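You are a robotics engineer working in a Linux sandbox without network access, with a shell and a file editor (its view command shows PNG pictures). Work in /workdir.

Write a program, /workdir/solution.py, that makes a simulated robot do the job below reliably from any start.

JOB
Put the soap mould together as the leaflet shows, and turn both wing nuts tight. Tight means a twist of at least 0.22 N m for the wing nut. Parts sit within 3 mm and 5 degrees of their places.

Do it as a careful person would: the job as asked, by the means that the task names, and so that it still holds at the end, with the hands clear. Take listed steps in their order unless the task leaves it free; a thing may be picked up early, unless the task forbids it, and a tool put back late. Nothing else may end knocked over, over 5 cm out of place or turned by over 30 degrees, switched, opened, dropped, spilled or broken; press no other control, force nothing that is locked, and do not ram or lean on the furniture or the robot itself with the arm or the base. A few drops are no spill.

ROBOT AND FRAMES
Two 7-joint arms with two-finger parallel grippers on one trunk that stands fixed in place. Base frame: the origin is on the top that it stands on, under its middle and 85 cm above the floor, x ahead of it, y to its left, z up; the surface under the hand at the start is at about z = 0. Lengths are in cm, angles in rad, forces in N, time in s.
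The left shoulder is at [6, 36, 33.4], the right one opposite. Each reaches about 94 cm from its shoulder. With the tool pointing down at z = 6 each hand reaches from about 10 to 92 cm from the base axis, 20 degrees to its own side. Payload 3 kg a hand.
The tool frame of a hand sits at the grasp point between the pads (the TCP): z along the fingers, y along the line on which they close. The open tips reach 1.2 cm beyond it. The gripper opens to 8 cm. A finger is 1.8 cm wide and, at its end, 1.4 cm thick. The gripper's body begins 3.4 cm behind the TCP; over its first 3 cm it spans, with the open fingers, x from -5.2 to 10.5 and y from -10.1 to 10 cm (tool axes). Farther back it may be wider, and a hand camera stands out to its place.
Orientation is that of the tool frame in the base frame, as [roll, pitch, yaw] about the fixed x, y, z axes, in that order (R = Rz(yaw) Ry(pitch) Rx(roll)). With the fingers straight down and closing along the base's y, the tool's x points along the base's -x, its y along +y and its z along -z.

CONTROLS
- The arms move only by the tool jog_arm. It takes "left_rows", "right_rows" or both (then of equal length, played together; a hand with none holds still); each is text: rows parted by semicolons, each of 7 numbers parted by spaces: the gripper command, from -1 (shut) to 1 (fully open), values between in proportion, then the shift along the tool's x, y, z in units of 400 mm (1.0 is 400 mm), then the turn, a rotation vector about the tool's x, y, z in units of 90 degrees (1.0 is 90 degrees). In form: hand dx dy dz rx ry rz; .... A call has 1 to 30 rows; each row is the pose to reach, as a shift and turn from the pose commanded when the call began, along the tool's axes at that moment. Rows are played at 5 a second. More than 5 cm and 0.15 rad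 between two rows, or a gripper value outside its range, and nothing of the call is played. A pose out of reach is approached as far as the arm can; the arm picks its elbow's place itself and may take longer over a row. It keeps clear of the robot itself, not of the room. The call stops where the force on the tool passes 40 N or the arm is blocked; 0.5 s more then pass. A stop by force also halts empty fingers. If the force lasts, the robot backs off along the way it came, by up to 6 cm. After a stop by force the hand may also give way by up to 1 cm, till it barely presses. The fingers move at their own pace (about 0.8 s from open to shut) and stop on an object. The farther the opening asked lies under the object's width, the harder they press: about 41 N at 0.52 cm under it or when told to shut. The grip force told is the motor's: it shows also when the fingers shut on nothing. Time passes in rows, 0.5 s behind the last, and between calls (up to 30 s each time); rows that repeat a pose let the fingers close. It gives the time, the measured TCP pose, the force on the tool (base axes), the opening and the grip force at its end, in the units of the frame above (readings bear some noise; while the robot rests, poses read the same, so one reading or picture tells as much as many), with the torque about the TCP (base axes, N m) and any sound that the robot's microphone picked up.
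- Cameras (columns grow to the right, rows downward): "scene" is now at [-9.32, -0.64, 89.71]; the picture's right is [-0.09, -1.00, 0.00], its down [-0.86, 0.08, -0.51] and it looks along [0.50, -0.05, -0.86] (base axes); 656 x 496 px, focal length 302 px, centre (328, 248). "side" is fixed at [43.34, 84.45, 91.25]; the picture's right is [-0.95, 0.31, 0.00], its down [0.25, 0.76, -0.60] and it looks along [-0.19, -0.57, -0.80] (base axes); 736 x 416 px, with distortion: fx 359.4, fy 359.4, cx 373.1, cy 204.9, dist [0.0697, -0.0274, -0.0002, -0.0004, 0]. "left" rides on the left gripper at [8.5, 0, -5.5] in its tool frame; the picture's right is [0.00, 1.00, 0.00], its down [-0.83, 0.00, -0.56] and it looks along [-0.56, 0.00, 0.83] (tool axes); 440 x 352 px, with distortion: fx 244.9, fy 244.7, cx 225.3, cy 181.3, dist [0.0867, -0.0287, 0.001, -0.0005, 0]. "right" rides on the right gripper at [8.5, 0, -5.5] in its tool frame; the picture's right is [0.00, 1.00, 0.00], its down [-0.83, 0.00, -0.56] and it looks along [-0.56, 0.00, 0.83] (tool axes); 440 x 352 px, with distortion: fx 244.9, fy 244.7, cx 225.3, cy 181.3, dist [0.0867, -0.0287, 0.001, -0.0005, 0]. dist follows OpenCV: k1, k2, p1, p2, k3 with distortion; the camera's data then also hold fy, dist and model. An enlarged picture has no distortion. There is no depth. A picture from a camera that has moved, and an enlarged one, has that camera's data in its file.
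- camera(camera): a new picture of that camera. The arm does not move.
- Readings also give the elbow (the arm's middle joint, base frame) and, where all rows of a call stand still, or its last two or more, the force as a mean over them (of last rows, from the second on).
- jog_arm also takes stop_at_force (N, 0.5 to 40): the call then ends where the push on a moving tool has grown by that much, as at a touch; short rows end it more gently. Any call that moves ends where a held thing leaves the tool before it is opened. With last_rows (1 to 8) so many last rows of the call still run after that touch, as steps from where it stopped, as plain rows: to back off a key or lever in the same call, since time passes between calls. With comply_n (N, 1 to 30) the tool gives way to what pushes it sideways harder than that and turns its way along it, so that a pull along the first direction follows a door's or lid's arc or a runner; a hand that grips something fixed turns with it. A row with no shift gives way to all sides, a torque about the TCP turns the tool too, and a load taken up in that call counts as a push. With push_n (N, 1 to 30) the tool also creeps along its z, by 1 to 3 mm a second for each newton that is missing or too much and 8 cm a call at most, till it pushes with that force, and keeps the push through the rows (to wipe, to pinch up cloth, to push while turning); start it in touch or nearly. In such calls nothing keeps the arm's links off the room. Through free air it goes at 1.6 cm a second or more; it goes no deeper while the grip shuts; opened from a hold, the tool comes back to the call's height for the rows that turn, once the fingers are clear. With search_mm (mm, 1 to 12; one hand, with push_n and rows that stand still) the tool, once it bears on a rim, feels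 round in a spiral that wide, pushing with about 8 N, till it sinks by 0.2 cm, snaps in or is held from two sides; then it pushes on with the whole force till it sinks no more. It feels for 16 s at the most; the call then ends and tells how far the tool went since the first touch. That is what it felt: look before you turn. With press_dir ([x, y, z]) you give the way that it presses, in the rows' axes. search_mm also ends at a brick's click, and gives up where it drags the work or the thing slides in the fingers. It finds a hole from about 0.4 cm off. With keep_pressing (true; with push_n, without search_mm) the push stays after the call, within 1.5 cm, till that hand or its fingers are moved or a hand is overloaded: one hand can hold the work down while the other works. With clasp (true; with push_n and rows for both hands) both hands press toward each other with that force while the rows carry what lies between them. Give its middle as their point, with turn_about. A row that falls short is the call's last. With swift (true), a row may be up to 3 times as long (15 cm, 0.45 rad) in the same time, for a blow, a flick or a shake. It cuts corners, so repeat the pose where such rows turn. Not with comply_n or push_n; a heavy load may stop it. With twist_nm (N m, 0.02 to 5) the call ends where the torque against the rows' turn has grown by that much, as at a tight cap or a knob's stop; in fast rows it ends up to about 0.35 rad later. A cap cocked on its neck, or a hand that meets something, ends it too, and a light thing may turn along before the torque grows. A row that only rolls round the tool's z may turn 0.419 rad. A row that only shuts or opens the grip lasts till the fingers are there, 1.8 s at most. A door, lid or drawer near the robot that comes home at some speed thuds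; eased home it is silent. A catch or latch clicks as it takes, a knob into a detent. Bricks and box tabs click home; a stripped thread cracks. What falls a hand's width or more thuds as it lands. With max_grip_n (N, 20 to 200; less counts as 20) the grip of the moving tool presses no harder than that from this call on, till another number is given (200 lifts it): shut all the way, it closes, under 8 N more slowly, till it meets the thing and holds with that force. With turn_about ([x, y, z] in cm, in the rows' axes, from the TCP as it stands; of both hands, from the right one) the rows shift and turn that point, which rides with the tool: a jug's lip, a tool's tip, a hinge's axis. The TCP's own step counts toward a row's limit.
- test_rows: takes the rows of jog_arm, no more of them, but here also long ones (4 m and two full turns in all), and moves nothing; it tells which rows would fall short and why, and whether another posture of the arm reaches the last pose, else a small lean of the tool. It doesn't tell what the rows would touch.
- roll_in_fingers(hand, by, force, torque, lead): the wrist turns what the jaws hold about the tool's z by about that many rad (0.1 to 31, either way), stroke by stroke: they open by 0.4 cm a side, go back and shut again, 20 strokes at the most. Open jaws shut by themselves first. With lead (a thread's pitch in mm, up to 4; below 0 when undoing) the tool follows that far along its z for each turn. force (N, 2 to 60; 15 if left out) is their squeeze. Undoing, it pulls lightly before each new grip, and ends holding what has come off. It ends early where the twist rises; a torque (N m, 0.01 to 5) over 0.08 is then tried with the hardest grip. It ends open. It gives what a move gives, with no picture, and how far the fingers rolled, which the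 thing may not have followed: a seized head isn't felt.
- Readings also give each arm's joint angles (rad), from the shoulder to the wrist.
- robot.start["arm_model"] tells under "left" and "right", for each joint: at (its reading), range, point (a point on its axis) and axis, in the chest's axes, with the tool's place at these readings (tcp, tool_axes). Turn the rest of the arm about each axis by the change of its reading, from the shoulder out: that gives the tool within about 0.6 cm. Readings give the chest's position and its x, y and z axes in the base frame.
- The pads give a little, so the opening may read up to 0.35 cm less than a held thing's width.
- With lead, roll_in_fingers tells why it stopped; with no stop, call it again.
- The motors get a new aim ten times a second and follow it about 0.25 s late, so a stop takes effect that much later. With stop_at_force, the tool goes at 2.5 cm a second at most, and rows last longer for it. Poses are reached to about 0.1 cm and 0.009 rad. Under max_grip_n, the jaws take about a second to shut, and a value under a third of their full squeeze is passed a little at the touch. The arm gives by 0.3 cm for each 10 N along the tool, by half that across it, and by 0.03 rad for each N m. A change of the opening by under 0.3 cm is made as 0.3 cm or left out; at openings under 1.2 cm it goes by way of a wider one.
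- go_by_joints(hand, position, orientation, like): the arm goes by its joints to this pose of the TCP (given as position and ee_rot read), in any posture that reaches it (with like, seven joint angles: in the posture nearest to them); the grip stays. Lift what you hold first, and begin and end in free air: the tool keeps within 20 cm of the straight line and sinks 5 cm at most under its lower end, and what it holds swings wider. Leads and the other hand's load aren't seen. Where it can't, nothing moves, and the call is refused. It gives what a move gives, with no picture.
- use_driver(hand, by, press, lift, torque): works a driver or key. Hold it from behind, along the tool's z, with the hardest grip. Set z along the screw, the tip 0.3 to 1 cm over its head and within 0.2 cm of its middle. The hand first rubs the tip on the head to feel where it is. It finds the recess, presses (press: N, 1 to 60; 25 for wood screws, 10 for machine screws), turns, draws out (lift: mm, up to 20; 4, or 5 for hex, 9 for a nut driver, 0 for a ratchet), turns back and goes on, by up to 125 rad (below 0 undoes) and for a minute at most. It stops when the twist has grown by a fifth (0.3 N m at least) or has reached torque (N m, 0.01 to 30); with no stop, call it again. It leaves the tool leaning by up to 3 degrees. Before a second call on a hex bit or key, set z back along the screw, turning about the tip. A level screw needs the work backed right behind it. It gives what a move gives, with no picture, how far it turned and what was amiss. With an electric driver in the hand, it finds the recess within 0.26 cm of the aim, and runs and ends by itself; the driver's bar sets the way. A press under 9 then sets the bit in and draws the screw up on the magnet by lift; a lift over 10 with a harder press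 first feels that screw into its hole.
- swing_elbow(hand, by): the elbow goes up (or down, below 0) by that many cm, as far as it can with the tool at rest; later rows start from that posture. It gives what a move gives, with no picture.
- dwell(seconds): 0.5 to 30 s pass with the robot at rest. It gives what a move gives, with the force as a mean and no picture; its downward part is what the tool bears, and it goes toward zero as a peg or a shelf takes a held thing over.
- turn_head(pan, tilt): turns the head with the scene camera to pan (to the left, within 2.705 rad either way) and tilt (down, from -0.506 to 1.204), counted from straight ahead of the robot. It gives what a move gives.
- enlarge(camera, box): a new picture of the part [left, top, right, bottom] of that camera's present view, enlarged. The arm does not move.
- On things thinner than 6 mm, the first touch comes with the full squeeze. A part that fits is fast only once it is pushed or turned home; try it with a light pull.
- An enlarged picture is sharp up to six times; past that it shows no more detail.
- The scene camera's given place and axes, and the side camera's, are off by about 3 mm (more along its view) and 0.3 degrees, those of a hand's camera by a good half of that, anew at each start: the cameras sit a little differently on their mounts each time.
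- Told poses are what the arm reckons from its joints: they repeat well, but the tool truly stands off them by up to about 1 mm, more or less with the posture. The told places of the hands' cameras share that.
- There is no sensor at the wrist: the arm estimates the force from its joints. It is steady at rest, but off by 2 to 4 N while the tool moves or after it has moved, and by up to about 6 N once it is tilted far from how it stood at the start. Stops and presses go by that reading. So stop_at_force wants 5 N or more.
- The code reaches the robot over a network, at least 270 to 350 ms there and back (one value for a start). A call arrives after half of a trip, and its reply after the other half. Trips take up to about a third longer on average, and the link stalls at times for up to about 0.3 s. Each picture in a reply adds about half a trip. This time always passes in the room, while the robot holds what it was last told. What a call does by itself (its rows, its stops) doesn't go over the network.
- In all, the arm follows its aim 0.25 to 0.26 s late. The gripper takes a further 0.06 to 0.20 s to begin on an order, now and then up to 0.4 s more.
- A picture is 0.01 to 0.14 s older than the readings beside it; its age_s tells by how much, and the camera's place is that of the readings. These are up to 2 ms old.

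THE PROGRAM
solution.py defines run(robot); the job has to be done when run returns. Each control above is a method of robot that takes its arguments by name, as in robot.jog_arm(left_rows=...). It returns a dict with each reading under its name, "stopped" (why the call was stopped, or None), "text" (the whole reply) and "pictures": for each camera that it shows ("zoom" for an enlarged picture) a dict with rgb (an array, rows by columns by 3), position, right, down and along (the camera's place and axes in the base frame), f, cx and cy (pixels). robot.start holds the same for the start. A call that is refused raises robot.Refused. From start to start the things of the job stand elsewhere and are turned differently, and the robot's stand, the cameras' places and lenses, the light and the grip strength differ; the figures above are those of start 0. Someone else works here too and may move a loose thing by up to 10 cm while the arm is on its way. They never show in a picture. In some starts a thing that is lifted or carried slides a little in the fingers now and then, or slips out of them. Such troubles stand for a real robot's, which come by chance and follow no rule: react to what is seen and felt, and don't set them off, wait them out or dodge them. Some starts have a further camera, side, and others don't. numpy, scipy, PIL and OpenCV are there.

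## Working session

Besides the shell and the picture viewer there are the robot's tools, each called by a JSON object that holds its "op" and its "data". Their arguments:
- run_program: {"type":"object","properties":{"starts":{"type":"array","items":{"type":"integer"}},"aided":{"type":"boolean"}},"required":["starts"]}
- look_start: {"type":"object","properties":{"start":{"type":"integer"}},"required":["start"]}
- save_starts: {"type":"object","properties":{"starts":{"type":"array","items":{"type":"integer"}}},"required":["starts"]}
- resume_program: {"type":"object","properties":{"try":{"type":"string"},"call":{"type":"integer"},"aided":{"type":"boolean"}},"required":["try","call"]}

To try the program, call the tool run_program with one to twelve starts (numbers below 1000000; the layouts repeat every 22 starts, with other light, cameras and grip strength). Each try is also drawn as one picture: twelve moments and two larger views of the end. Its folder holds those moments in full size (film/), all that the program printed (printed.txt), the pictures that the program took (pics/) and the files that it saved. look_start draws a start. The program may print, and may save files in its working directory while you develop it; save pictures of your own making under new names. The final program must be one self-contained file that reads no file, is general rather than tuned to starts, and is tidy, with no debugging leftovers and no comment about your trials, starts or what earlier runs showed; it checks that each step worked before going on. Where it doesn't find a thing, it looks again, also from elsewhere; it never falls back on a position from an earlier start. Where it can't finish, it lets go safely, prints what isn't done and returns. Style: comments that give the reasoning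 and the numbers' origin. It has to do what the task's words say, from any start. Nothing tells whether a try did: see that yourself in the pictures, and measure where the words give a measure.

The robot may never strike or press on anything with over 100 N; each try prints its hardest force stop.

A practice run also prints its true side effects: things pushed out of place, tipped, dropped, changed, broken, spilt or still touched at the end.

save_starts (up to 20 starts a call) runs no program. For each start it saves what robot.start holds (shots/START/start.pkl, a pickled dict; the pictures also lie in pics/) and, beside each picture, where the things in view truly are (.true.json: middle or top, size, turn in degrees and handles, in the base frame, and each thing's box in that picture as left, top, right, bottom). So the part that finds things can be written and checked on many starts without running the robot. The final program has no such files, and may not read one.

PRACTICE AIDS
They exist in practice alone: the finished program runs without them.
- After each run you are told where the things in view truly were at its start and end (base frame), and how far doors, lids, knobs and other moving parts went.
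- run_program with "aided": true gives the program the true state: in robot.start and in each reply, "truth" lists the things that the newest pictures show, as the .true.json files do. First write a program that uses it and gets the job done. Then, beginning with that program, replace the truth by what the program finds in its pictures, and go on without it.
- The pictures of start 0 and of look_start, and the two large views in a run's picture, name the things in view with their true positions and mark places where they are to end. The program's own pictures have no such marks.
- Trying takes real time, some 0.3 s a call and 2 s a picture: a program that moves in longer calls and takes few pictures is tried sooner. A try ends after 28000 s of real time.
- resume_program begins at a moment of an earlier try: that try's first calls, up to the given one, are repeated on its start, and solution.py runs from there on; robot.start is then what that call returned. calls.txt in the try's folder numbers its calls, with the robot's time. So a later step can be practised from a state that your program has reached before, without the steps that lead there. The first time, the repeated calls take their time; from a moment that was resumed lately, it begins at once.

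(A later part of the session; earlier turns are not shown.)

```bash
cd /workdir && wc -l dev/src/* && cat dev/src/00_head* dev/src/10_geometry* dev/src/20_shapes* dev/src/25_bench*
```

```text
   10 dev/src/00_head.py
   73 dev/src/10_geometry.py
  190 dev/src/20_shapes.py
   99 dev/src/25_bench.py
  159 dev/src/30_vision.py
  191 dev/src/35_search.py
  110 dev/src/40_chain.py
  246 dev/src/50_arm.py
  119 dev/src/55_eyes.py
  228 dev/src/60_plans.py
  285 dev/src/70_hands.py
  185 dev/src/80_job.py
 1895 total
"""Puts the soap mould together and tightens its two wing nuts."""

import collections
import contextlib
import functools
import itertools

import cv2
import numpy as np
from scipy.spatial.transform import Rotation


# ----------------------------------------------------------------------------
# Poses: 4 x 4 matrices, lengths in cm
# ----------------------------------------------------------------------------

X, Y, Z = np.eye(3)
DEG = np.pi / 180


def pose(position=(0, 0, 0), axes=np.eye(3)):
    matrix = np.eye(4)
    matrix[:3, :3], matrix[:3, 3] = axes, position
    return matrix


def shift(x=0.0, y=0.0, z=0.0):
    return pose((x, y, z))


def turn(axis, angle=1.0):
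    return pose(axes=cv2.Rodrigues(np.asarray(axis, float) * angle)[0])


def inv(matrix):
    return pose(-matrix[:3, :3].T @ matrix[:3, 3], matrix[:3, :3].T)


def carry(matrix, points):
    """The points as they lie once `matrix` has moved them."""
    return np.asarray(points, float) @ matrix[:3, :3].T + matrix[:3, 3]


def unit(vectors):
    return vectors / np.maximum(np.linalg.norm(vectors, axis=-1, keepdims=True), 1e-9)


def step_of(matrix):
    """A pose as six numbers: its shift and its rotation vector."""
    return np.r_[matrix[:3, 3], Rotation.from_matrix(matrix[:3, :3]).as_rotvec()]


def from_step(step):
    return pose(step[:3], cv2.Rodrigues(np.asarray(step[3:], float))[0])


def gap(a, b):
    """Distance and angle between two poses."""
    step = step_of(inv(a) @ b)
    return np.linalg.norm(step[:3]), np.linalg.norm(step[3:])


def between(a, b, share):
    return a @ from_step(step_of(inv(a) @ b) * share)


def lifted(matrix, height):
    return shift(z=height) @ matrix


def tool_pose(position, closing, pointing):
    """The tool with its fingers along `pointing`, closing along `closing`."""
    y, z = unit(np.asarray(closing, float)), unit(np.asarray(pointing, float))
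    return pose(position, np.c_[np.cross(y, z), y, z])


def from_above(position, yaw, tilt=0.0):
    """The tool pointing down. At no yaw its camera is on the robot's side; tilt raises the camera."""
    return pose(position) @ turn(Z, yaw) @ turn(Y, np.pi + tilt)


def yaw_of(matrix):
    return np.arctan2(matrix[1, 0], matrix[0, 0])
# ----------------------------------------------------------------------------
# Shapes
# ----------------------------------------------------------------------------

def box(xs, ys, zs):
    """A box, as the matrix that maps the cube from -1 to 1 onto it."""
    low, high = np.array([sorted(xs), sorted(ys), sorted(zs)], float).T
    return pose((low + high) / 2, np.diag((high - low) / 2))


def post(x, y, radius, height):
    """Four boxes that make an eight-sided post round a cylinder."""
    arm = box((-radius, radius), (-0.42 * radius, 0.42 * radius), (0, height))
    return [shift(x, y) @ turn(Z, k * np.pi / 4) @ arm for k in range(4)]


def clearance(moving, fixed, far=4.0):
    """For each set of boxes in `moving`, its least gap to the boxes `fixed`, at most `far`.

    Two boxes are apart by at least the widest gap along a face's normal or across
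    two of their edges (the separating axis theorem).
    """
    boxes = moving.reshape(-1, 4, 4)
    spans = [np.abs(each[:, :3, :3]).sum(2) for each in (boxes, fixed)]
    rough = np.abs(boxes[:, None, :3, 3] - fixed[:, :3, 3]) - spans[0][:, None] - spans[1]
    mine, theirs = np.nonzero(rough.max(2) < far)
    a, b = (each[:, :3, :3].transpose(0, 2, 1) for each in (boxes[mine], fixed[theirs]))
    across = np.cross(unit(a)[:, :, None], unit(b)[:, None]).reshape(-1, 9, 3) + 1e-6 * Z
    ways = unit(np.concatenate([a, b, across], 1))
    offset = (boxes[mine, :3, 3] - fixed[theirs, :3, 3])[..., None]
    extent = np.abs(ways @ np.concatenate([a, b], 1).transpose(0, 2, 1)).sum(2)
    gaps = np.full(len(boxes), float(far))
    np.minimum.at(gaps, mine, (np.abs(ways @ offset)[..., 0] - extent).max(1))
    return gaps.reshape(moving.shape[:-2]).min(-1)


def prism(outline, axis, low, high):
    """A convex outline drawn out along an axis, as the corners of its two ends."""
    return np.array([np.insert(np.array(outline, float), axis, end, axis=1) for end in (low, high)])


def slab(xs, ys, zs):
    return prism([(xs[0], ys[0]), (xs[1], ys[0]), (xs[1], ys[1]), (xs[0], ys[1])], 2, *zs)


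def rod(radius, low, high, y=0.0):
    angles = np.arange(24) * np.pi / 12
    return prism(np.c_[radius * np.cos(angles), y + radius * np.sin(angles)], 2, low, high)


def spread(length, spacing):
    """Shares of a length, about `spacing` apart and clear of its ends."""
    count = max(1, round(length / spacing))
    return (np.arange(count) + 0.5) / count


class Shape:
    """A thing made of convex prisms, with points sown along its edges and over its faces."""

    def __init__(self, prisms, spacing, holes=(), boxes=None):
        self.prisms = prisms
        self.corners = np.concatenate([each.reshape(-1, 3) for each in prisms])
        self.low, self.high = self.corners.min(0), self.corners.max(0)
        self.middle = (self.low + self.high) / 2
        self.size = np.linalg.norm(self.high - self.low)
        self.boxes = np.array([box(*zip(self.low, self.high))] if boxes is None else boxes)
        planes = [self._planes(each) for each in prisms]
        self.planes = np.concatenate(planes)
        self.firsts = np.cumsum([0] + [len(each) for each in planes[:-1]])

        edges = np.concatenate([self._edges(each, spacing) for each in prisms])
        points, ways, faces, smooth = edges[:, :3], edges[:, 3:6], edges[:, 6:9], edges[:, 12] > 0
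        # Where prisms join flush there is no edge: the material fills half the way round, or all.
        angles = (np.arange(24)[:, None, None] + 0.5) * np.pi / 12
        ring = points + 0.02 * (np.cos(angles) * faces + np.sin(angles) * np.cross(ways, faces))
        filled = sum(self.holds(each).astype(int) for each in ring)
        keep = np.where(smooth, filled < 14, (np.abs(filled - 12) > 1) & (filled < 23))
        edges[filled > 13, 6:12] = 0  # a hollow edge is never an outline
        rims = [self._edges(each, spacing) for each in holes]
        rims = [np.c_[rim[:, :6], np.zeros((len(rim), 7))][rim[:, 12] == 0] for rim in rims]
        edges = np.concatenate([edges[keep]] + rims)
        self.points, self.ways, self.smooth = edges[:, :3], edges[:, 3:6], edges[:, 12] > 0
        self.faces = edges[:, 6:12].reshape(-1, 2, 3)

        spots = np.concatenate([self._spots(each, plane, 2 * spacing) for each, plane in zip(prisms, planes)])
        self.spots = spots[~self.holds(spots)]

    @staticmethod
    def _planes(corners):
        """Outward normals and offsets: first of the sides, then of the two ends."""
        axis = unit(corners[1, 0] - corners[0, 0])
        normals = np.r_[unit(np.cross(np.roll(corners[0], -1, 0) - corners[0], axis)), [-axis, axis]]
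        anchors = np.r_[corners[0], corners[:, 0]]
        normals *= np.sign(((anchors - corners.mean((0, 1))) * normals).sum(1))[:, None]
        return np.c_[normals, -(normals * anchors).sum(1)]

    @classmethod
    def _edges(cls, corners, spacing):
        """Rows of: point, way, the normals of the two faces, whether it only stands for a curve."""
        normals, count = cls._planes(corners)[:, :3], corners.shape[1]
        lines = [(corners[0, k], corners[1, k], k, (k - 1) % count, count > 12) for k in range(count)]
        lines += [(corners[end, k], corners[end, (k + 1) % count], k, count + end, False)
                  for k in range(count) for end in (0, 1)]
        return np.array([np.r_[a + share * (b - a), unit(b - a), normals[one], normals[other], smooth]
                         for a, b, one, other, smooth in lines if count > 12 or np.linalg.norm(b - a) > 0.3
                         for share in spread(np.linalg.norm(b - a), spacing)])

    @staticmethod
    def _spots(corners, planes, spacing):
        """Points just off the faces."""
        count = corners.shape[1]
        spots = [end.mean(0) + share * (corner - end.mean(0)) + 0.01 * plane[:3]
                 for end, plane in zip(corners, planes[count:])
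                 for corner in end[::1 + count // 8] for share in (0.3, 0.65)]
        for k in range(0, count, 1 + count // 12):
            along, up = corners[0, (k + 1) % count] - corners[0, k], corners[1, k] - corners[0, k]
            spots += [corners[0, k] + a * along + b * up + 0.01 * planes[k, :3]
                      for a in spread(np.linalg.norm(along), spacing) for b in spread(np.linalg.norm(up), spacing)]
        return np.array(spots)

    def holds(self, points):
        depth = points @ self.planes[:, :3].T + self.planes[:, 3]
        return (np.maximum.reduceat(depth, self.firsts, axis=-1) < 0).any(-1)

    def hides(self, points, eye):
        """Which points the shape hides from an eye, all in its own frame."""
        points = points + 0.03 * unit(eye - points)
        start = points @ self.planes[:, :3].T + self.planes[:, 3]
        rate = (eye - points) @ self.planes[:, :3].T + 1e-12
        share = -start / rate
        enter = np.maximum.reduceat(np.where(rate < 0, share, 0), self.firsts, axis=-1)
        leave = np.minimum.reduceat(np.where(rate > 0, share, 1), self.firsts, axis=-1)
        return (np.maximum(enter, 0) < np.minimum(leave, 1)).any(-1)


def board(length, thickness, height, notches, upward):
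    """A board standing on z = 0 along x; `notches` gives the middle and width of each."""
    depth, bevel = 2.25, 0.2
    stops = [-length / 2] + [x + side * width / 2 for x, width in notches for side in (-1, 1)] + [length / 2]
    outlines = [[(-length / 2, 0), (length / 2, 0), (length / 2, height - depth), (-length / 2, height - depth)]]
    for left, right in zip(stops[::2], stops[1::2]):
        outlines.append([(left, height - depth), (right, height - depth)]
                        + ([(right, height - bevel), (right - bevel, height)] if right < stops[-1] else [(right, height)])
                        + ([(left + bevel, height), (left, height - bevel)] if left > stops[0] else [(left, height)]))
    return Shape([prism([(x, z if upward else height - z) for x, z in outline], 1, -thickness / 2, thickness / 2)
                  for outline in outlines], 0.5)


# The kit, as measured in enlarged pictures. Every part stands on z = 0 as it does in the mould.
THIN, THICK = 0.52, 1.32  # widths of the notches and grooves: 0.12 over the boards
BOARD_TOP, GROOVE_FLOOR, BASE_TOP, MOULD_TOP = 0.9, 2.1, 2.7, 7.1
SIDE_X, END_Y, CELL_Y, STUD_Y = 5.8, 8.9, 4.25, 11.45
STUD_TOP, THREAD_TOP, BLOCK_TOP, PITCH = 9.6, 8.7, 8.1, 0.1

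CELL_NOTCHES = [(-CELL_Y, THIN), (0, THIN), (CELL_Y, THIN)]
NUT_ROLL = 16 * DEG  # a lying nut rolls this far, till the tip of one wing is down
WING = np.array([(0.74, 0.25), (1.87, 0.7), (2.07, 1.9), (1.42, 2.07), (0.7, 1.23)])
SHAPES = {
    "side": board(21, 1.2, 5, [(-END_Y, THICK), *CELL_NOTCHES, (END_Y, THICK)], True),
    "long divider": board(16.3, 0.4, 5, CELL_NOTCHES, True),
    "end": board(15, 1.2, 4.4, [(-SIDE_X, THICK), (SIDE_X, THICK)], False),
    "cross divider": board(15, 0.4, 4.4, [(-SIDE_X, THICK), (0, THIN), (SIDE_X, THICK)], False),
    "clamp block": Shape([slab((-1.8, 1.8), (-1.3, 1.3), (0, 5.4)), slab((1.8, 3.1), (-1.3, 1.3), (4.4, 5.4))],
                         0.3, holes=[rod(0.39, 0, 5.4)],
                         boxes=[box((-1.8, 1.8), (-1.3, 1.3), (0, 5.4)), box((1.8, 3.1), (-1.3, 1.3), (4.4, 5.4))]),
    "wing nut": Shape([rod(0.8, 0, 1.2), prism(WING, 1, -0.16, 0.16), prism(WING * (-1, 1), 1, -0.16, 0.16)],
                      0.17, holes=[rod(0.35, 0, 1.2)],
                      boxes=[box((-0.8, 0.8), (-0.8, 0.8), (0, 1.2)), box((-1.9, 1.9), (-0.16, 0.16), (0.4, 1.5))]
                      + [box((way * 1.15, way * 2.07), (-0.16, 0.16), (0.7, 2.07)) for way in (1, -1)]),
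}


def base_shape():
    """The base with its grooves and studs. Its frame, on the table under the base's middle with
    y through the studs and x away from the robot, is the frame of the mould."""
    strips = [(-8, -SIDE_X - THICK / 2, 0), (-SIDE_X - THICK / 2, -SIDE_X + THICK / 2, 10.56),
              (-SIDE_X + THICK / 2, -THIN / 2, 0)]
    strips += [(-THIN / 2, THIN / 2, 8.21)] + [(-high, -low, groove) for low, high, groove in strips]
    prisms = [slab((-8, 8), (-13.4, 13.4), (BOARD_TOP, GROOVE_FLOOR))]
    for low, high, groove in strips:
        prisms += [slab((low, high), ys, (GROOVE_FLOOR, BASE_TOP))
                   for ys in ([(-13.4, -groove), (groove, 13.4)] if groove else [(-13.4, 13.4)])]
    prisms += [rod(0.3, BASE_TOP, STUD_TOP, y) for y in (-STUD_Y, STUD_Y)]
    studs = [box((-0.3, 0.3), (y - 0.3, y + 0.3), (BASE_TOP, STUD_TOP)) for y in (-STUD_Y, STUD_Y)]
    return Shape(prisms, 0.6, boxes=[box((-8, 8), (-13.4, 13.4), (0, BASE_TOP))] + studs)


BASE = base_shape()


# ----------------------------------------------------------------------------
# What takes up room
# ----------------------------------------------------------------------------

# In the frame of the mould: the board that the base is cleated to, and the bars of its two racks.
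BOARD = box((-16.7, 9.8), (-30.2, 27.8), (0, BOARD_TOP))
FIXTURE = np.array(
    [BOARD, box((-9.1, 9.1), (-9.2, 9.2), (0, 2.3)), box((-4.8, 4.8), (-14.5, 14.5), (0, 2.3))]
    + [box((x - 0.7, x + 0.7), (16.2, 27.2), (0, 2.4)) for x in (-9.95, 3.05)]
    + [box((x - 0.7, x + 0.7), (-29.8, -15.2), (0, 2.4)) for x in (-4.6, 1.7)])
# The slots of the racks, where the boards are kept standing.
SLOTS = [(kind, shift(x, y, 1.2)) for x, slots in (
    (-3.42, [("side", 17.73), ("long divider", 21.66), ("side", 25.58)]),
    (-1.44, [("end", -16.89), ("end", -20.19), ("cross divider", -23.11), ("cross divider", -25.81),
             ("cross divider", -28.52)])) for kind, y in slots]
# What stands round the board, each with about 0.5 cm to spare.
SURROUNDINGS = np.array([
    box((-4.8, 7.5), (-47, -35.6), (0, 17.1)), box((-3.1, 5.7), (-47, -36.6), (0, 21.7)),   # flaker, its crank and its drawer
    box((-12.5, -4), (-45, -39.4), (0, 16)), box((-7, -4), (-45, -37.5), (0, 5.5)),
    box((0.5, 40), (28, 75), (0, 7)), box((4, 40), (28, 75), (0, 14)),  # leaflet, leaning back
    box((7.5, 40), (28, 75), (0, 20)), box((10.5, 40), (28, 75), (0, 32)),
    box((10.9, 22), (13, 22), (0, 24.5)), box((18.5, 40), (-8, 28), (0, 26.5)),  # spray bottles
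    box((11.8, 16.5), (-22, -10), (0, 5.6)),  # batteries
    box((19, 40), (-47, 28), (0, 8)), box((-25, 1), (38, 75), (0, 8)),  # trays and other small things
    box((30, 40), (-90, 90), (0, 70))])  # wall
# In the robot's frame: the table, and the mast of the head.
STAND = np.array([box((-20, 80), (-100, 100), (-9, 0)),
                  box((-6, 5.8), (-5.8, 5.8), (0, 5)), box((-16, 4), (-4.5, 4.5), (0, 100))])
OPEN_AIR = np.array([30.0, 0, 30])  # between the arms and over the board: room to turn the hand

# The hand in the tool's frame: body, cable box, camera and its stalk, wrist.
CAMERA = pose((8.5, 0, -5.5), unit(np.array([(0, 1, 0), (-0.83, 0, -0.56), (-0.56, 0, 0.83)])).T)
HAND = [box((-2.3, 2.3), (-10.3, 10.3), (-11, -3.3)), box((-5.5, -2), (-2.1, 2.1), (-8.3, -4)),
        CAMERA @ box((-2.2, 2.2), (-1.75, 1.75), (-2.5, 0.4)), box((2, 8), (-1.5, 1.5), (-10.5, -6.5)),
        box((-3, 3), (-9.5, 9.5), (-17, -11)), box((-5, 5), (-5, 5), (-29, -11))]
# A finger, from its pad outward. Behind the pad its back slopes out by 0.75 cm for each cm.
FINGER = np.array([box((-0.9, 0.9), (0, 1.4), (-2, 1.2)), box((-1.1, 1.1), (0, 2.7), (-3.3, -2)),
                   pose((0, 1.3, -1.2), [(1, 0, 0), (0, 0.7, -0.6), (0, 0, 0.8)])])


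def hand_boxes(opening):
    """The six boxes of the fingers, then those of the rest of the hand."""
    finger = shift(y=opening / 2) @ FINGER
    return np.concatenate([finger, turn(Z, np.pi) @ finger, HAND])


@functools.cache
def assembly(seats):
    """The base with boards in their seats as one shape. Each seat is a kind and six numbers."""
    return Shape(BASE.prisms + [carry(from_step(np.array(seat)), each) for kind, *seat in seats
                                for each in SHAPES[kind].prisms], 0.6)


class Part:
    """One part of the kit and where it was last known to be."""

    def __init__(self, kind, where):
        self.kind, self.shape, self.pose = kind, SHAPES[kind], where
        self.is_board = self.shape.size > 10
        self.origin = None  # where it was last taken from
        self.seat = None  # its place in the mould, once it is there
        self.tight = False

    @property
    def boxes(self):
        return self.pose @ self.shape.boxes

    @property
    def middle(self):
        return carry(self.pose, self.shape.middle)


class Bench:
    """The mould's frame and the parts found so far."""

    def __init__(self):
        self.frame = None
        self.parts = []
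        self.stand = STAND

    def boxes(self, without=()):
        if self.frame is None:
            # Until the base is found, keep above everything that could stand on the table.
            return np.concatenate([self.stand, [box((10, 80), (-75, 75), (0, 27))]])
        return np.concatenate([self.stand, self.frame @ np.concatenate([FIXTURE, SURROUNDINGS, BASE.boxes])]
                              + [part.boxes for part in self.parts if part not in without])

    def hiders(self, without=()):
        return [(BASE, self.frame)] + [(part.shape, part.pose) for part in self.parts if part not in without]

    def seated(self):
        return [part for part in self.parts if part.seat is not None]

    def floor(self, points):
        """Height of the board or the table at some points."""
        inside = np.abs(carry(np.linalg.inv(self.frame @ BOARD), points)[..., :2]).max(-1) < 1
        return np.where(inside, BOARD_TOP, 0.0)
```

```bash
cd /workdir && cat dev/src/50_arm* dev/src/55_eyes*
```

```text
# ----------------------------------------------------------------------------
# Moving an arm
# ----------------------------------------------------------------------------

# The first joint stays straight ahead, so that the shoulder's bulges point away from the bench.
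PARKED = np.array([0, -0.6, -0.7, 2.25, -0.4, 1.35, -0.8])


class Setback(Exception):
    """A step did not work out; the job goes on from a fresh look."""


class Arm:
    """One arm, its gripper and its camera."""

    def __init__(self, robot, side, readings, bench):
        self.robot, self.side, self.readings, self.bench = robot, side, readings, bench
        self.chain = Chain(robot.start, side)
        self.other = None
        # The stops it has come by, the pose it last made for, and those at which something went wrong.
        self.trail, self.errand, self.mishaps = [], None, []
        # Rows count from the commanded pose, which no reading gives.
        self.aim = self.pose
        self.opening = float(np.clip(self.width, 0, 8))
        # The part in the fingers, how it was taken, and its pose in the tool's frame.
        self.held, self.grasp, self.hold = None, None, None
        # How the camera truly sits against where it is said to be, and how it sees the base's wood.
        self.mount, self.wood = np.eye(4), None
        x, y, _ = self.chain.shoulder
        # Its foot and column, with the 1.5 cm that the robot keeps clear of itself.
        self.column = np.array([box((x - 17, x), (y - 10, y + 10), (0, 10)), *post(x, y, 9.3, 10), *post(x, y, 8.3, 42)])
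        bench.stand = np.concatenate([bench.stand, self.column])

    def read(self, name):
        return np.array(self.readings[f"{self.side}_{name}"], float)

    @property
    def pose(self):
        return pose(self.read("position"), Rotation.from_euler("xyz", self.read("ee_rot")).as_matrix())

    @property
    def joints(self):
        return self.read("joint angles")

    @property
    def roll(self):
        """How far the last joint has turned the hand about its fingers, from the middle of its range."""
        return (self.joints[6] - self.chain.mid[6]) * np.sign(self.chain.axes[6] @ self.chain.tool[:3, 2])

    @property
    def width(self):
        return float(self.read("gripper_width"))

    # Room

    def boxes(self):
        """The hand and what it holds, in the tool's frame."""
        hand = hand_boxes(self.width)
        return np.concatenate([hand, self.hold @ self.held.shape.boxes]) if self.held else hand

    def obstacles(self):
        """What the hand has to keep off. The other arm counts as it stands now."""
        other = self.other
        return np.concatenate([self.bench.boxes((self.held, other.held)),
                               other.chain.limbs(other.joints, 1.5)[0], other.pose @ other.boxes()])

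    def forearm_room(self, joints):
        """The gap between the forearm and the bench's things, or the other arm's column."""
        fixed = self.bench.boxes((self.held, self.other.held))
        not_own = ~(fixed[:, None] == self.column).all((2, 3)).any(1)
        return clearance(self.chain.limbs(joints)[:, 2:], fixed[not_own])

    def above(self, tool, least):
        """A pose at least so far above this one, and little more, at which the hand is in free air."""
        poses = np.array([lifted(tool, height) for height in least + np.arange(12)])
        room = clearance(poses[:, None] @ self.boxes(), self.bench.boxes((self.held,)))
        return poses[(np.minimum(room, 1.5) - 0.08 * np.arange(12)).argmax()]

    def posture(self, target, near=None, below=None):
        """The best joint angles for a pose and what they cost, or (None, inf).

        With `below`, the arm has to get from there to that second pose as well.
        """
        joints = self.chain.postures(target)
        if not len(joints):
            return None, np.inf

        def strain(joints):
            room = self.forearm_room(joints)
            return np.where(room > 0.2, self.chain.strain(joints) + 0.5 * np.maximum(0, 2 - room), np.inf)

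        cost = strain(joints)
        if below is not None:
            lower, arrived = self.chain.solve(below, joints, hold_third=True)
            arrived &= (self.chain.room(lower) > 0.12) & (np.abs(lower - joints).max(1) < 1)
            cost = np.where(arrived, np.maximum(cost, strain(lower)), np.inf)
        if near is not None:
            cost += 0.1 * np.abs(joints - near).sum(1)
        return (joints[cost.argmin()], cost.min()) if cost.min() < np.inf else (None, np.inf)

    def approach(self, goal, near=None):
        """The same for coming down to a pose. Where that went wrong before, it costs more."""
        joints, cost = self.posture(lifted(goal, 7), near, goal)
        return joints, cost + sum(2 for failed in self.mishaps if np.less(gap(failed, goal), (4, 0.4)).all())

    # Straight moves

    def play(self, poses, **options):
        """One call of jog_arm through these tool poses; returns why it stopped, if it did."""
        steps = [step_of(inv(self.aim) @ row) / np.repeat([40, np.pi / 2], 3) for row in poses]
        rows = "; ".join(" ".join(f"{n:.5f}" for n in (self.opening / 4 - 1, *step)) for step in steps)
        reply = self.robot.jog_arm(**{f"{self.side}_rows": rows}, **options)
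        self.readings.update(reply)
        distance, angle = gap(poses[-1], self.pose)
        if reply["stopped"] or "push_n" in options or distance > 0.6 or angle > 0.1:
            way = poses[-1][:3, 3] - self.aim[:3, 3]
            if "row's line" in str(reply["stopped"]) and np.linalg.norm(way) > 0.05:
                share = (self.pose[:3, 3] - self.aim[:3, 3]) @ way / (way @ way)
                self.aim = between(self.aim, poses[-1], share)
            else:
                self.aim = self.pose
            if not reply["stopped"] and "push_n" not in options:
                return "the arm fell short"
        else:
            self.aim = poses[-1]
        return reply["stopped"]

    def line(self, target, stride=3.0, **options):
        """Straight to a pose. A row may be 5 cm and 0.15 rad long."""
        start = self.aim
        distance, angle = gap(start, target)
        count = int(max(1, np.ceil(distance / stride), np.ceil(angle / 0.12)))
        poses = [between(start, target, (k + 1) / count) for k in range(count)] + [target]
        for first in range(0, len(poses), 30):
            stopped = self.play(poses[first:first + 30], **options)
            if stopped:
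                return stopped
        return None

    def grip(self, opening):
        self.opening = float(np.clip(opening, 0, 8))
        self.play([self.aim] * 2)

    # Moves by the joints

    def route(self, target, joints, refused=()):
        """Stops on a clear way to a posture, or None. Between stops the joints turn evenly.

        `refused` lists the legs, as pairs of postures, that the robot would not go.
        """
        boxes, obstacles = self.boxes(), self.obstacles()
        shares = np.linspace(0, 1, 25)[:, None]
        # 1.5 cm of room all the way, unless the way begins or ends nearer to something.
        least = min(1.5, clearance(np.array([self.pose, target])[:, None] @ boxes, obstacles).min() - 0.3)
        least_forearm = min(1.5, self.forearm_room(np.array([self.joints, joints])).min() - 0.2)

        Stop = collections.namedtuple("Stop", "tool joints")
        verdicts = {}

        def clear(a, b):
            key = np.r_[a.joints, b.joints].tobytes()
            if key not in verdicts:
                path = a.joints + shares * (b.joints - a.joints)
                tools = self.chain.forward(path)[0]
                places = tools[:, :3, 3]
                # The robot itself refuses a way that sinks by 5 cm or strays by 20.
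                verdicts[key] = (
                    min(places[0, 2], places[-1, 2]) - places[:, 2].min() < 4
                    and np.linalg.norm(places - places[0] - shares * (places[-1] - places[0]), axis=1).max() < 18
                    and all(np.abs(np.subtract(leg, (a.joints, b.joints))).max() > 0.15 for leg in refused)
                    and clearance(tools[:, None] @ boxes, obstacles, 2).min() > least
                    and self.forearm_room(path).min() > least_forearm)
            return verdicts[key]

        def stop_at(position, like):
            """The tool turned as it is in a posture, but at another place."""
            moved = pose(position, self.chain.forward(like)[0][0, :3, :3])
            found, arrived = self.chain.solve(moved, like)
            return [Stop(moved, found[0])] if arrived[0] and np.abs(found[0] - like).max() < 1.2 else []

        def ways_out(way, depth):
            """Ways on from an end that don't turn the hand: upward, or toward the open middle."""
            last = way[-1]
            inward = OPEN_AIR - last.tool[:3, 3]
            moves = [4 * Z, 10 * Z, 22 * Z, 0.4 * inward, inward] + [10 * unit(inward * mask) for mask in (X, Y, X + Y)]
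            longer = [way + [stop] for move in moves * (depth > 0) if np.linalg.norm(move) > 3
                      for stop in stop_at(last.tool[:3, 3] + move, last.joints) if clear(last, stop)]
            return [way] + [each for new in longer for each in ways_out(new, depth - 1)]

        def length(way):
            return sum(6 + gap(a.tool, b.tool)[0] for a, b in zip(way, way[1:]))

        start, goal = Stop(self.pose, self.joints), Stop(target, joints)
        back = [start]  # out of a tight corner, the way in may be the only one
        for depth in (0, 1, 2):
            exits = ways_out([start], depth)
            while depth == 2 and len(back) <= min(4, len(self.trail)) and clear(back[-1], Stop(*self.trail[-len(back)])):
                back.append(Stop(*self.trail[-len(back)]))
                exits += ways_out(list(back), 1)
            # Joints swing the hand in an arc; more legs hold it nearer to the straight line.
            ways = itertools.product(*([(length(way), way) for way in each] for each in (exits, ways_out([goal], depth))),
                                     (1, 2, 3) if depth else (1,))
            for (_, leave), (_, arrive), legs in sorted(ways, key=lambda way: way[0][0] + way[1][0] + 8 * way[2])[:300]:
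                first, last = leave[-1], arrive[-1]
                middle = [stop for share in np.arange(1, legs) / legs for stop in stop_at(
                    (first.tool + share * (last.tool - first.tool))[:3, 3], first.joints + share * (last.joints - first.joints))]
                if all(clear(a, b) for a, b in zip([first] + middle, middle + [last])):
                    return leave[1:] + middle + arrive[::-1]
        return None

    def travel(self, target, joints=None):
        """Through free air to a pose."""
        if joints is None:
            joints = self.posture(target, self.joints)[0]
        refused = []
        while joints is not None and len(refused) < 6 and (stops := self.route(target, joints, refused)):
            for stop, like in stops:
                self.trail.append((self.pose, self.joints))
                try:
                    reply = self.robot.go_by_joints(
                        hand=self.side, position=stop[:3, 3].tolist(), like=like.tolist(),
                        orientation=Rotation.from_matrix(stop[:3, :3]).as_euler("xyz").tolist())
                except self.robot.Refused:
                    refused.append((self.joints, like))
                    break
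                self.readings.update(reply)
                self.aim = stop
                if reply["stopped"] or gap(stop, self.pose)[0] > 1:
                    self.aim = self.pose
                    raise Setback(f"the {self.side} arm was stopped on its way: {reply['stopped']}")
            else:
                return
        raise Setback(f"the {self.side} arm has no clear way")

    def hover(self, goal, height):
        """Through free air to some height over a pose, in a posture that can go down to it."""
        target, self.errand = self.above(goal, height), goal
        joints, _ = self.posture(target, self.joints, goal)
        if joints is None:
            raise Setback(f"the {self.side} arm does not reach there")
        self.travel(target, joints)

    def park(self):
        """Out to its own side, high over the table and out of the other arm's way."""
        if np.abs(self.joints - PARKED).max() > 0.1:
            self.travel(self.chain.forward(PARKED)[0][0], PARKED)
# ----------------------------------------------------------------------------
# Looking
# ----------------------------------------------------------------------------

def zoom(arm, cut):
    return arm.robot.enlarge(camera=arm.side, box=np.round(cut).astype(int).tolist())["pictures"]["zoom"]


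def as_picture(arm, shot):
    return Picture(shot, arm.mount, arm.pose @ hand_boxes(arm.width)[:6], arm.wood)


def snap(arm, points=None):
    """A picture of the arm's camera, enlarged so that it just takes in the points."""
    lens = arm.robot.start["pictures"][arm.side]
    size = np.array(lens["rgb"].shape[1::-1], float)
    middle, half = size / 2, size / 2
    if points is not None:
        local = carry(inv(arm.pose @ CAMERA), points)
        pixels = np.clip(lens["f"] * local[:, :2] / np.maximum(local[:, 2:], 1) + (lens["cx"], lens["cy"]), 0, size)
        half = size / 2 * max((np.ptp(pixels, axis=0) / size).max(), 1 / 6)  # sharp up to six times
        middle = np.clip((pixels.min(0) + pixels.max(0)) / 2, half, size - half)
    return as_picture(arm, zoom(arm, np.r_[middle - half, middle + half]))


def mosaic(arm):
    """The camera's whole view at twice its detail, put together from four enlarged pictures."""
    lens = arm.robot.start["pictures"][arm.side]
    size = np.array(lens["rgb"].shape[1::-1])
    whole = {"rgb": np.zeros((*2 * size[::-1], 3), np.uint8), "f": 2 * lens["f"], "cx": 2 * lens["cx"], "cy": 2 * lens["cy"]}
    for corner in itertools.product((0, 0.48), repeat=2):
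        tile = zoom(arm, np.r_[size * corner, size * np.add(corner, 0.52)])
        ratio = whole["f"] / tile["f"]
        origin = [whole[name] - 0.5 - ratio * (tile[name] - 0.5) for name in ("cx", "cy")]
        cv2.warpAffine(np.ascontiguousarray(tile["rgb"]), np.c_[ratio * np.eye(2), origin], (2 * size).tolist(),
                       whole["rgb"], cv2.INTER_LINEAR, cv2.BORDER_TRANSPARENT)
    return as_picture(arm, {**tile, **whole})


def around(point, radius):
    return point + radius * np.r_[np.eye(3), -np.eye(3)]


def go_look(arm, point, radius, unlike=(), yaw=None):
    """Brings the camera to a thing of that radius, to see it from another side than the eyes `unlike`."""
    arm.other.park()
    distance = 16 + radius  # the fingers, 10 cm ahead of the camera, stay well clear of it
    leeway = min(0.4, 0.7 - radius / distance)
    options = []
    for heading, tilt, aside in itertools.product(
            np.arange(12) * 30 * DEG if yaw is None else [yaw], (0, 17 * DEG, 34 * DEG), (0, -leeway, leeway)):
        tool = from_above((0, 0, 0), heading, tilt)
        # The point lies a little above the picture's middle, clear of the fingers.
        tool[:3, 3] = point - carry(tool @ CAMERA, distance * unit(np.array([aside, -0.1, 1])))
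        eye = carry(tool, CAMERA[:3, 3])
        parted = min([np.arccos(np.clip(unit(eye - point) @ unit(seen - point), -1, 1)) for seen in unlike] + [9])
        options.append((3 * max(0, 40 * DEG - parted) + 0.2 * abs(aside) + tilt ** 2 + 0.1 * gap(tool, arm.aim)[1], tool, eye))
    tools = np.array([tool for _, tool, _ in options])
    room = clearance(tools[:, None] @ arm.boxes(), arm.obstacles())
    ranked = []
    for (cost, tool, eye), free in zip(options, room):
        if free > 2:
            hidden = sum(shape.hides(carry(inv(where), around(point, 0.8)), carry(inv(where), eye)).mean()
                         for shape, where in arm.bench.hiders()[1:]
                         if np.linalg.norm(carry(where, shape.middle) - point) > 1.5)
            ranked.append((cost + 2 * hidden + 0.3 * (4 - free), tool))
    ranked.sort(key=lambda option: option[0])
    best = (np.inf, None, None)
    for cost, tool in ranked:
        if cost + 0.3 > best[0]:
            break
        joints, strain = arm.posture(tool, arm.joints)
        if cost + strain < best[0] and arm.route(tool, joints):
            best = (cost + strain, tool, joints)
    if best[1] is None:
        raise Setback(f"the {arm.side} camera cannot get there")
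    arm.travel(*best[1:])


def close_ups(arms, point, radius):
    """Two pictures of a place from different sides, by the first arm that gets there; or None."""
    for arm in arms:
        pictures = []
        try:
            for _ in range(2):
                go_look(arm, point, radius, [picture.eye for picture in pictures])
                pictures.append(snap(arm, around(point, radius + 1.5)))
            return pictures
        except Setback:
            continue
    return None


def overlook(arm, eye, yaw=0.0):
    """Brings the camera to a place, looking straight down."""
    arm.other.park()
    tool = from_above((0, 0, 0), yaw, np.arcsin(-CAMERA[0, 2]))
    tool[:3, 3] = eye - carry(tool, CAMERA[:3, 3])
    arm.travel(tool)


def calibrate(arm, earlier=()):
    """Measures the base, and how the camera sits on the hand, by looking from three sides."""
    bench, pictures = arm.bench, list(earlier)
    for yaw in (0, -90 * DEG, 90 * DEG, 45 * DEG, -45 * DEG):
        if len(pictures) < 3 + len(earlier):
            try:
                go_look(arm, carry(bench.frame, BASE_TOP * Z), 14, yaw=yaw)
            except Setback:
                continue
            pictures.append(snap(arm, carry(bench.frame, BASE.corners * (1.15, 1.1, 0.3))))
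    if len(pictures) < 2:
        raise Setback(f"the {arm.side} camera does not get a view of the base")
    bench.frame, arm.mount = fit_base(bench.frame, pictures, bench.hiders()[1:])
    for picture in pictures:
        picture.camera = picture.told @ arm.mount
    arm.wood = np.median([wood_hue(picture, bench.frame) for picture in pictures], 0)
```

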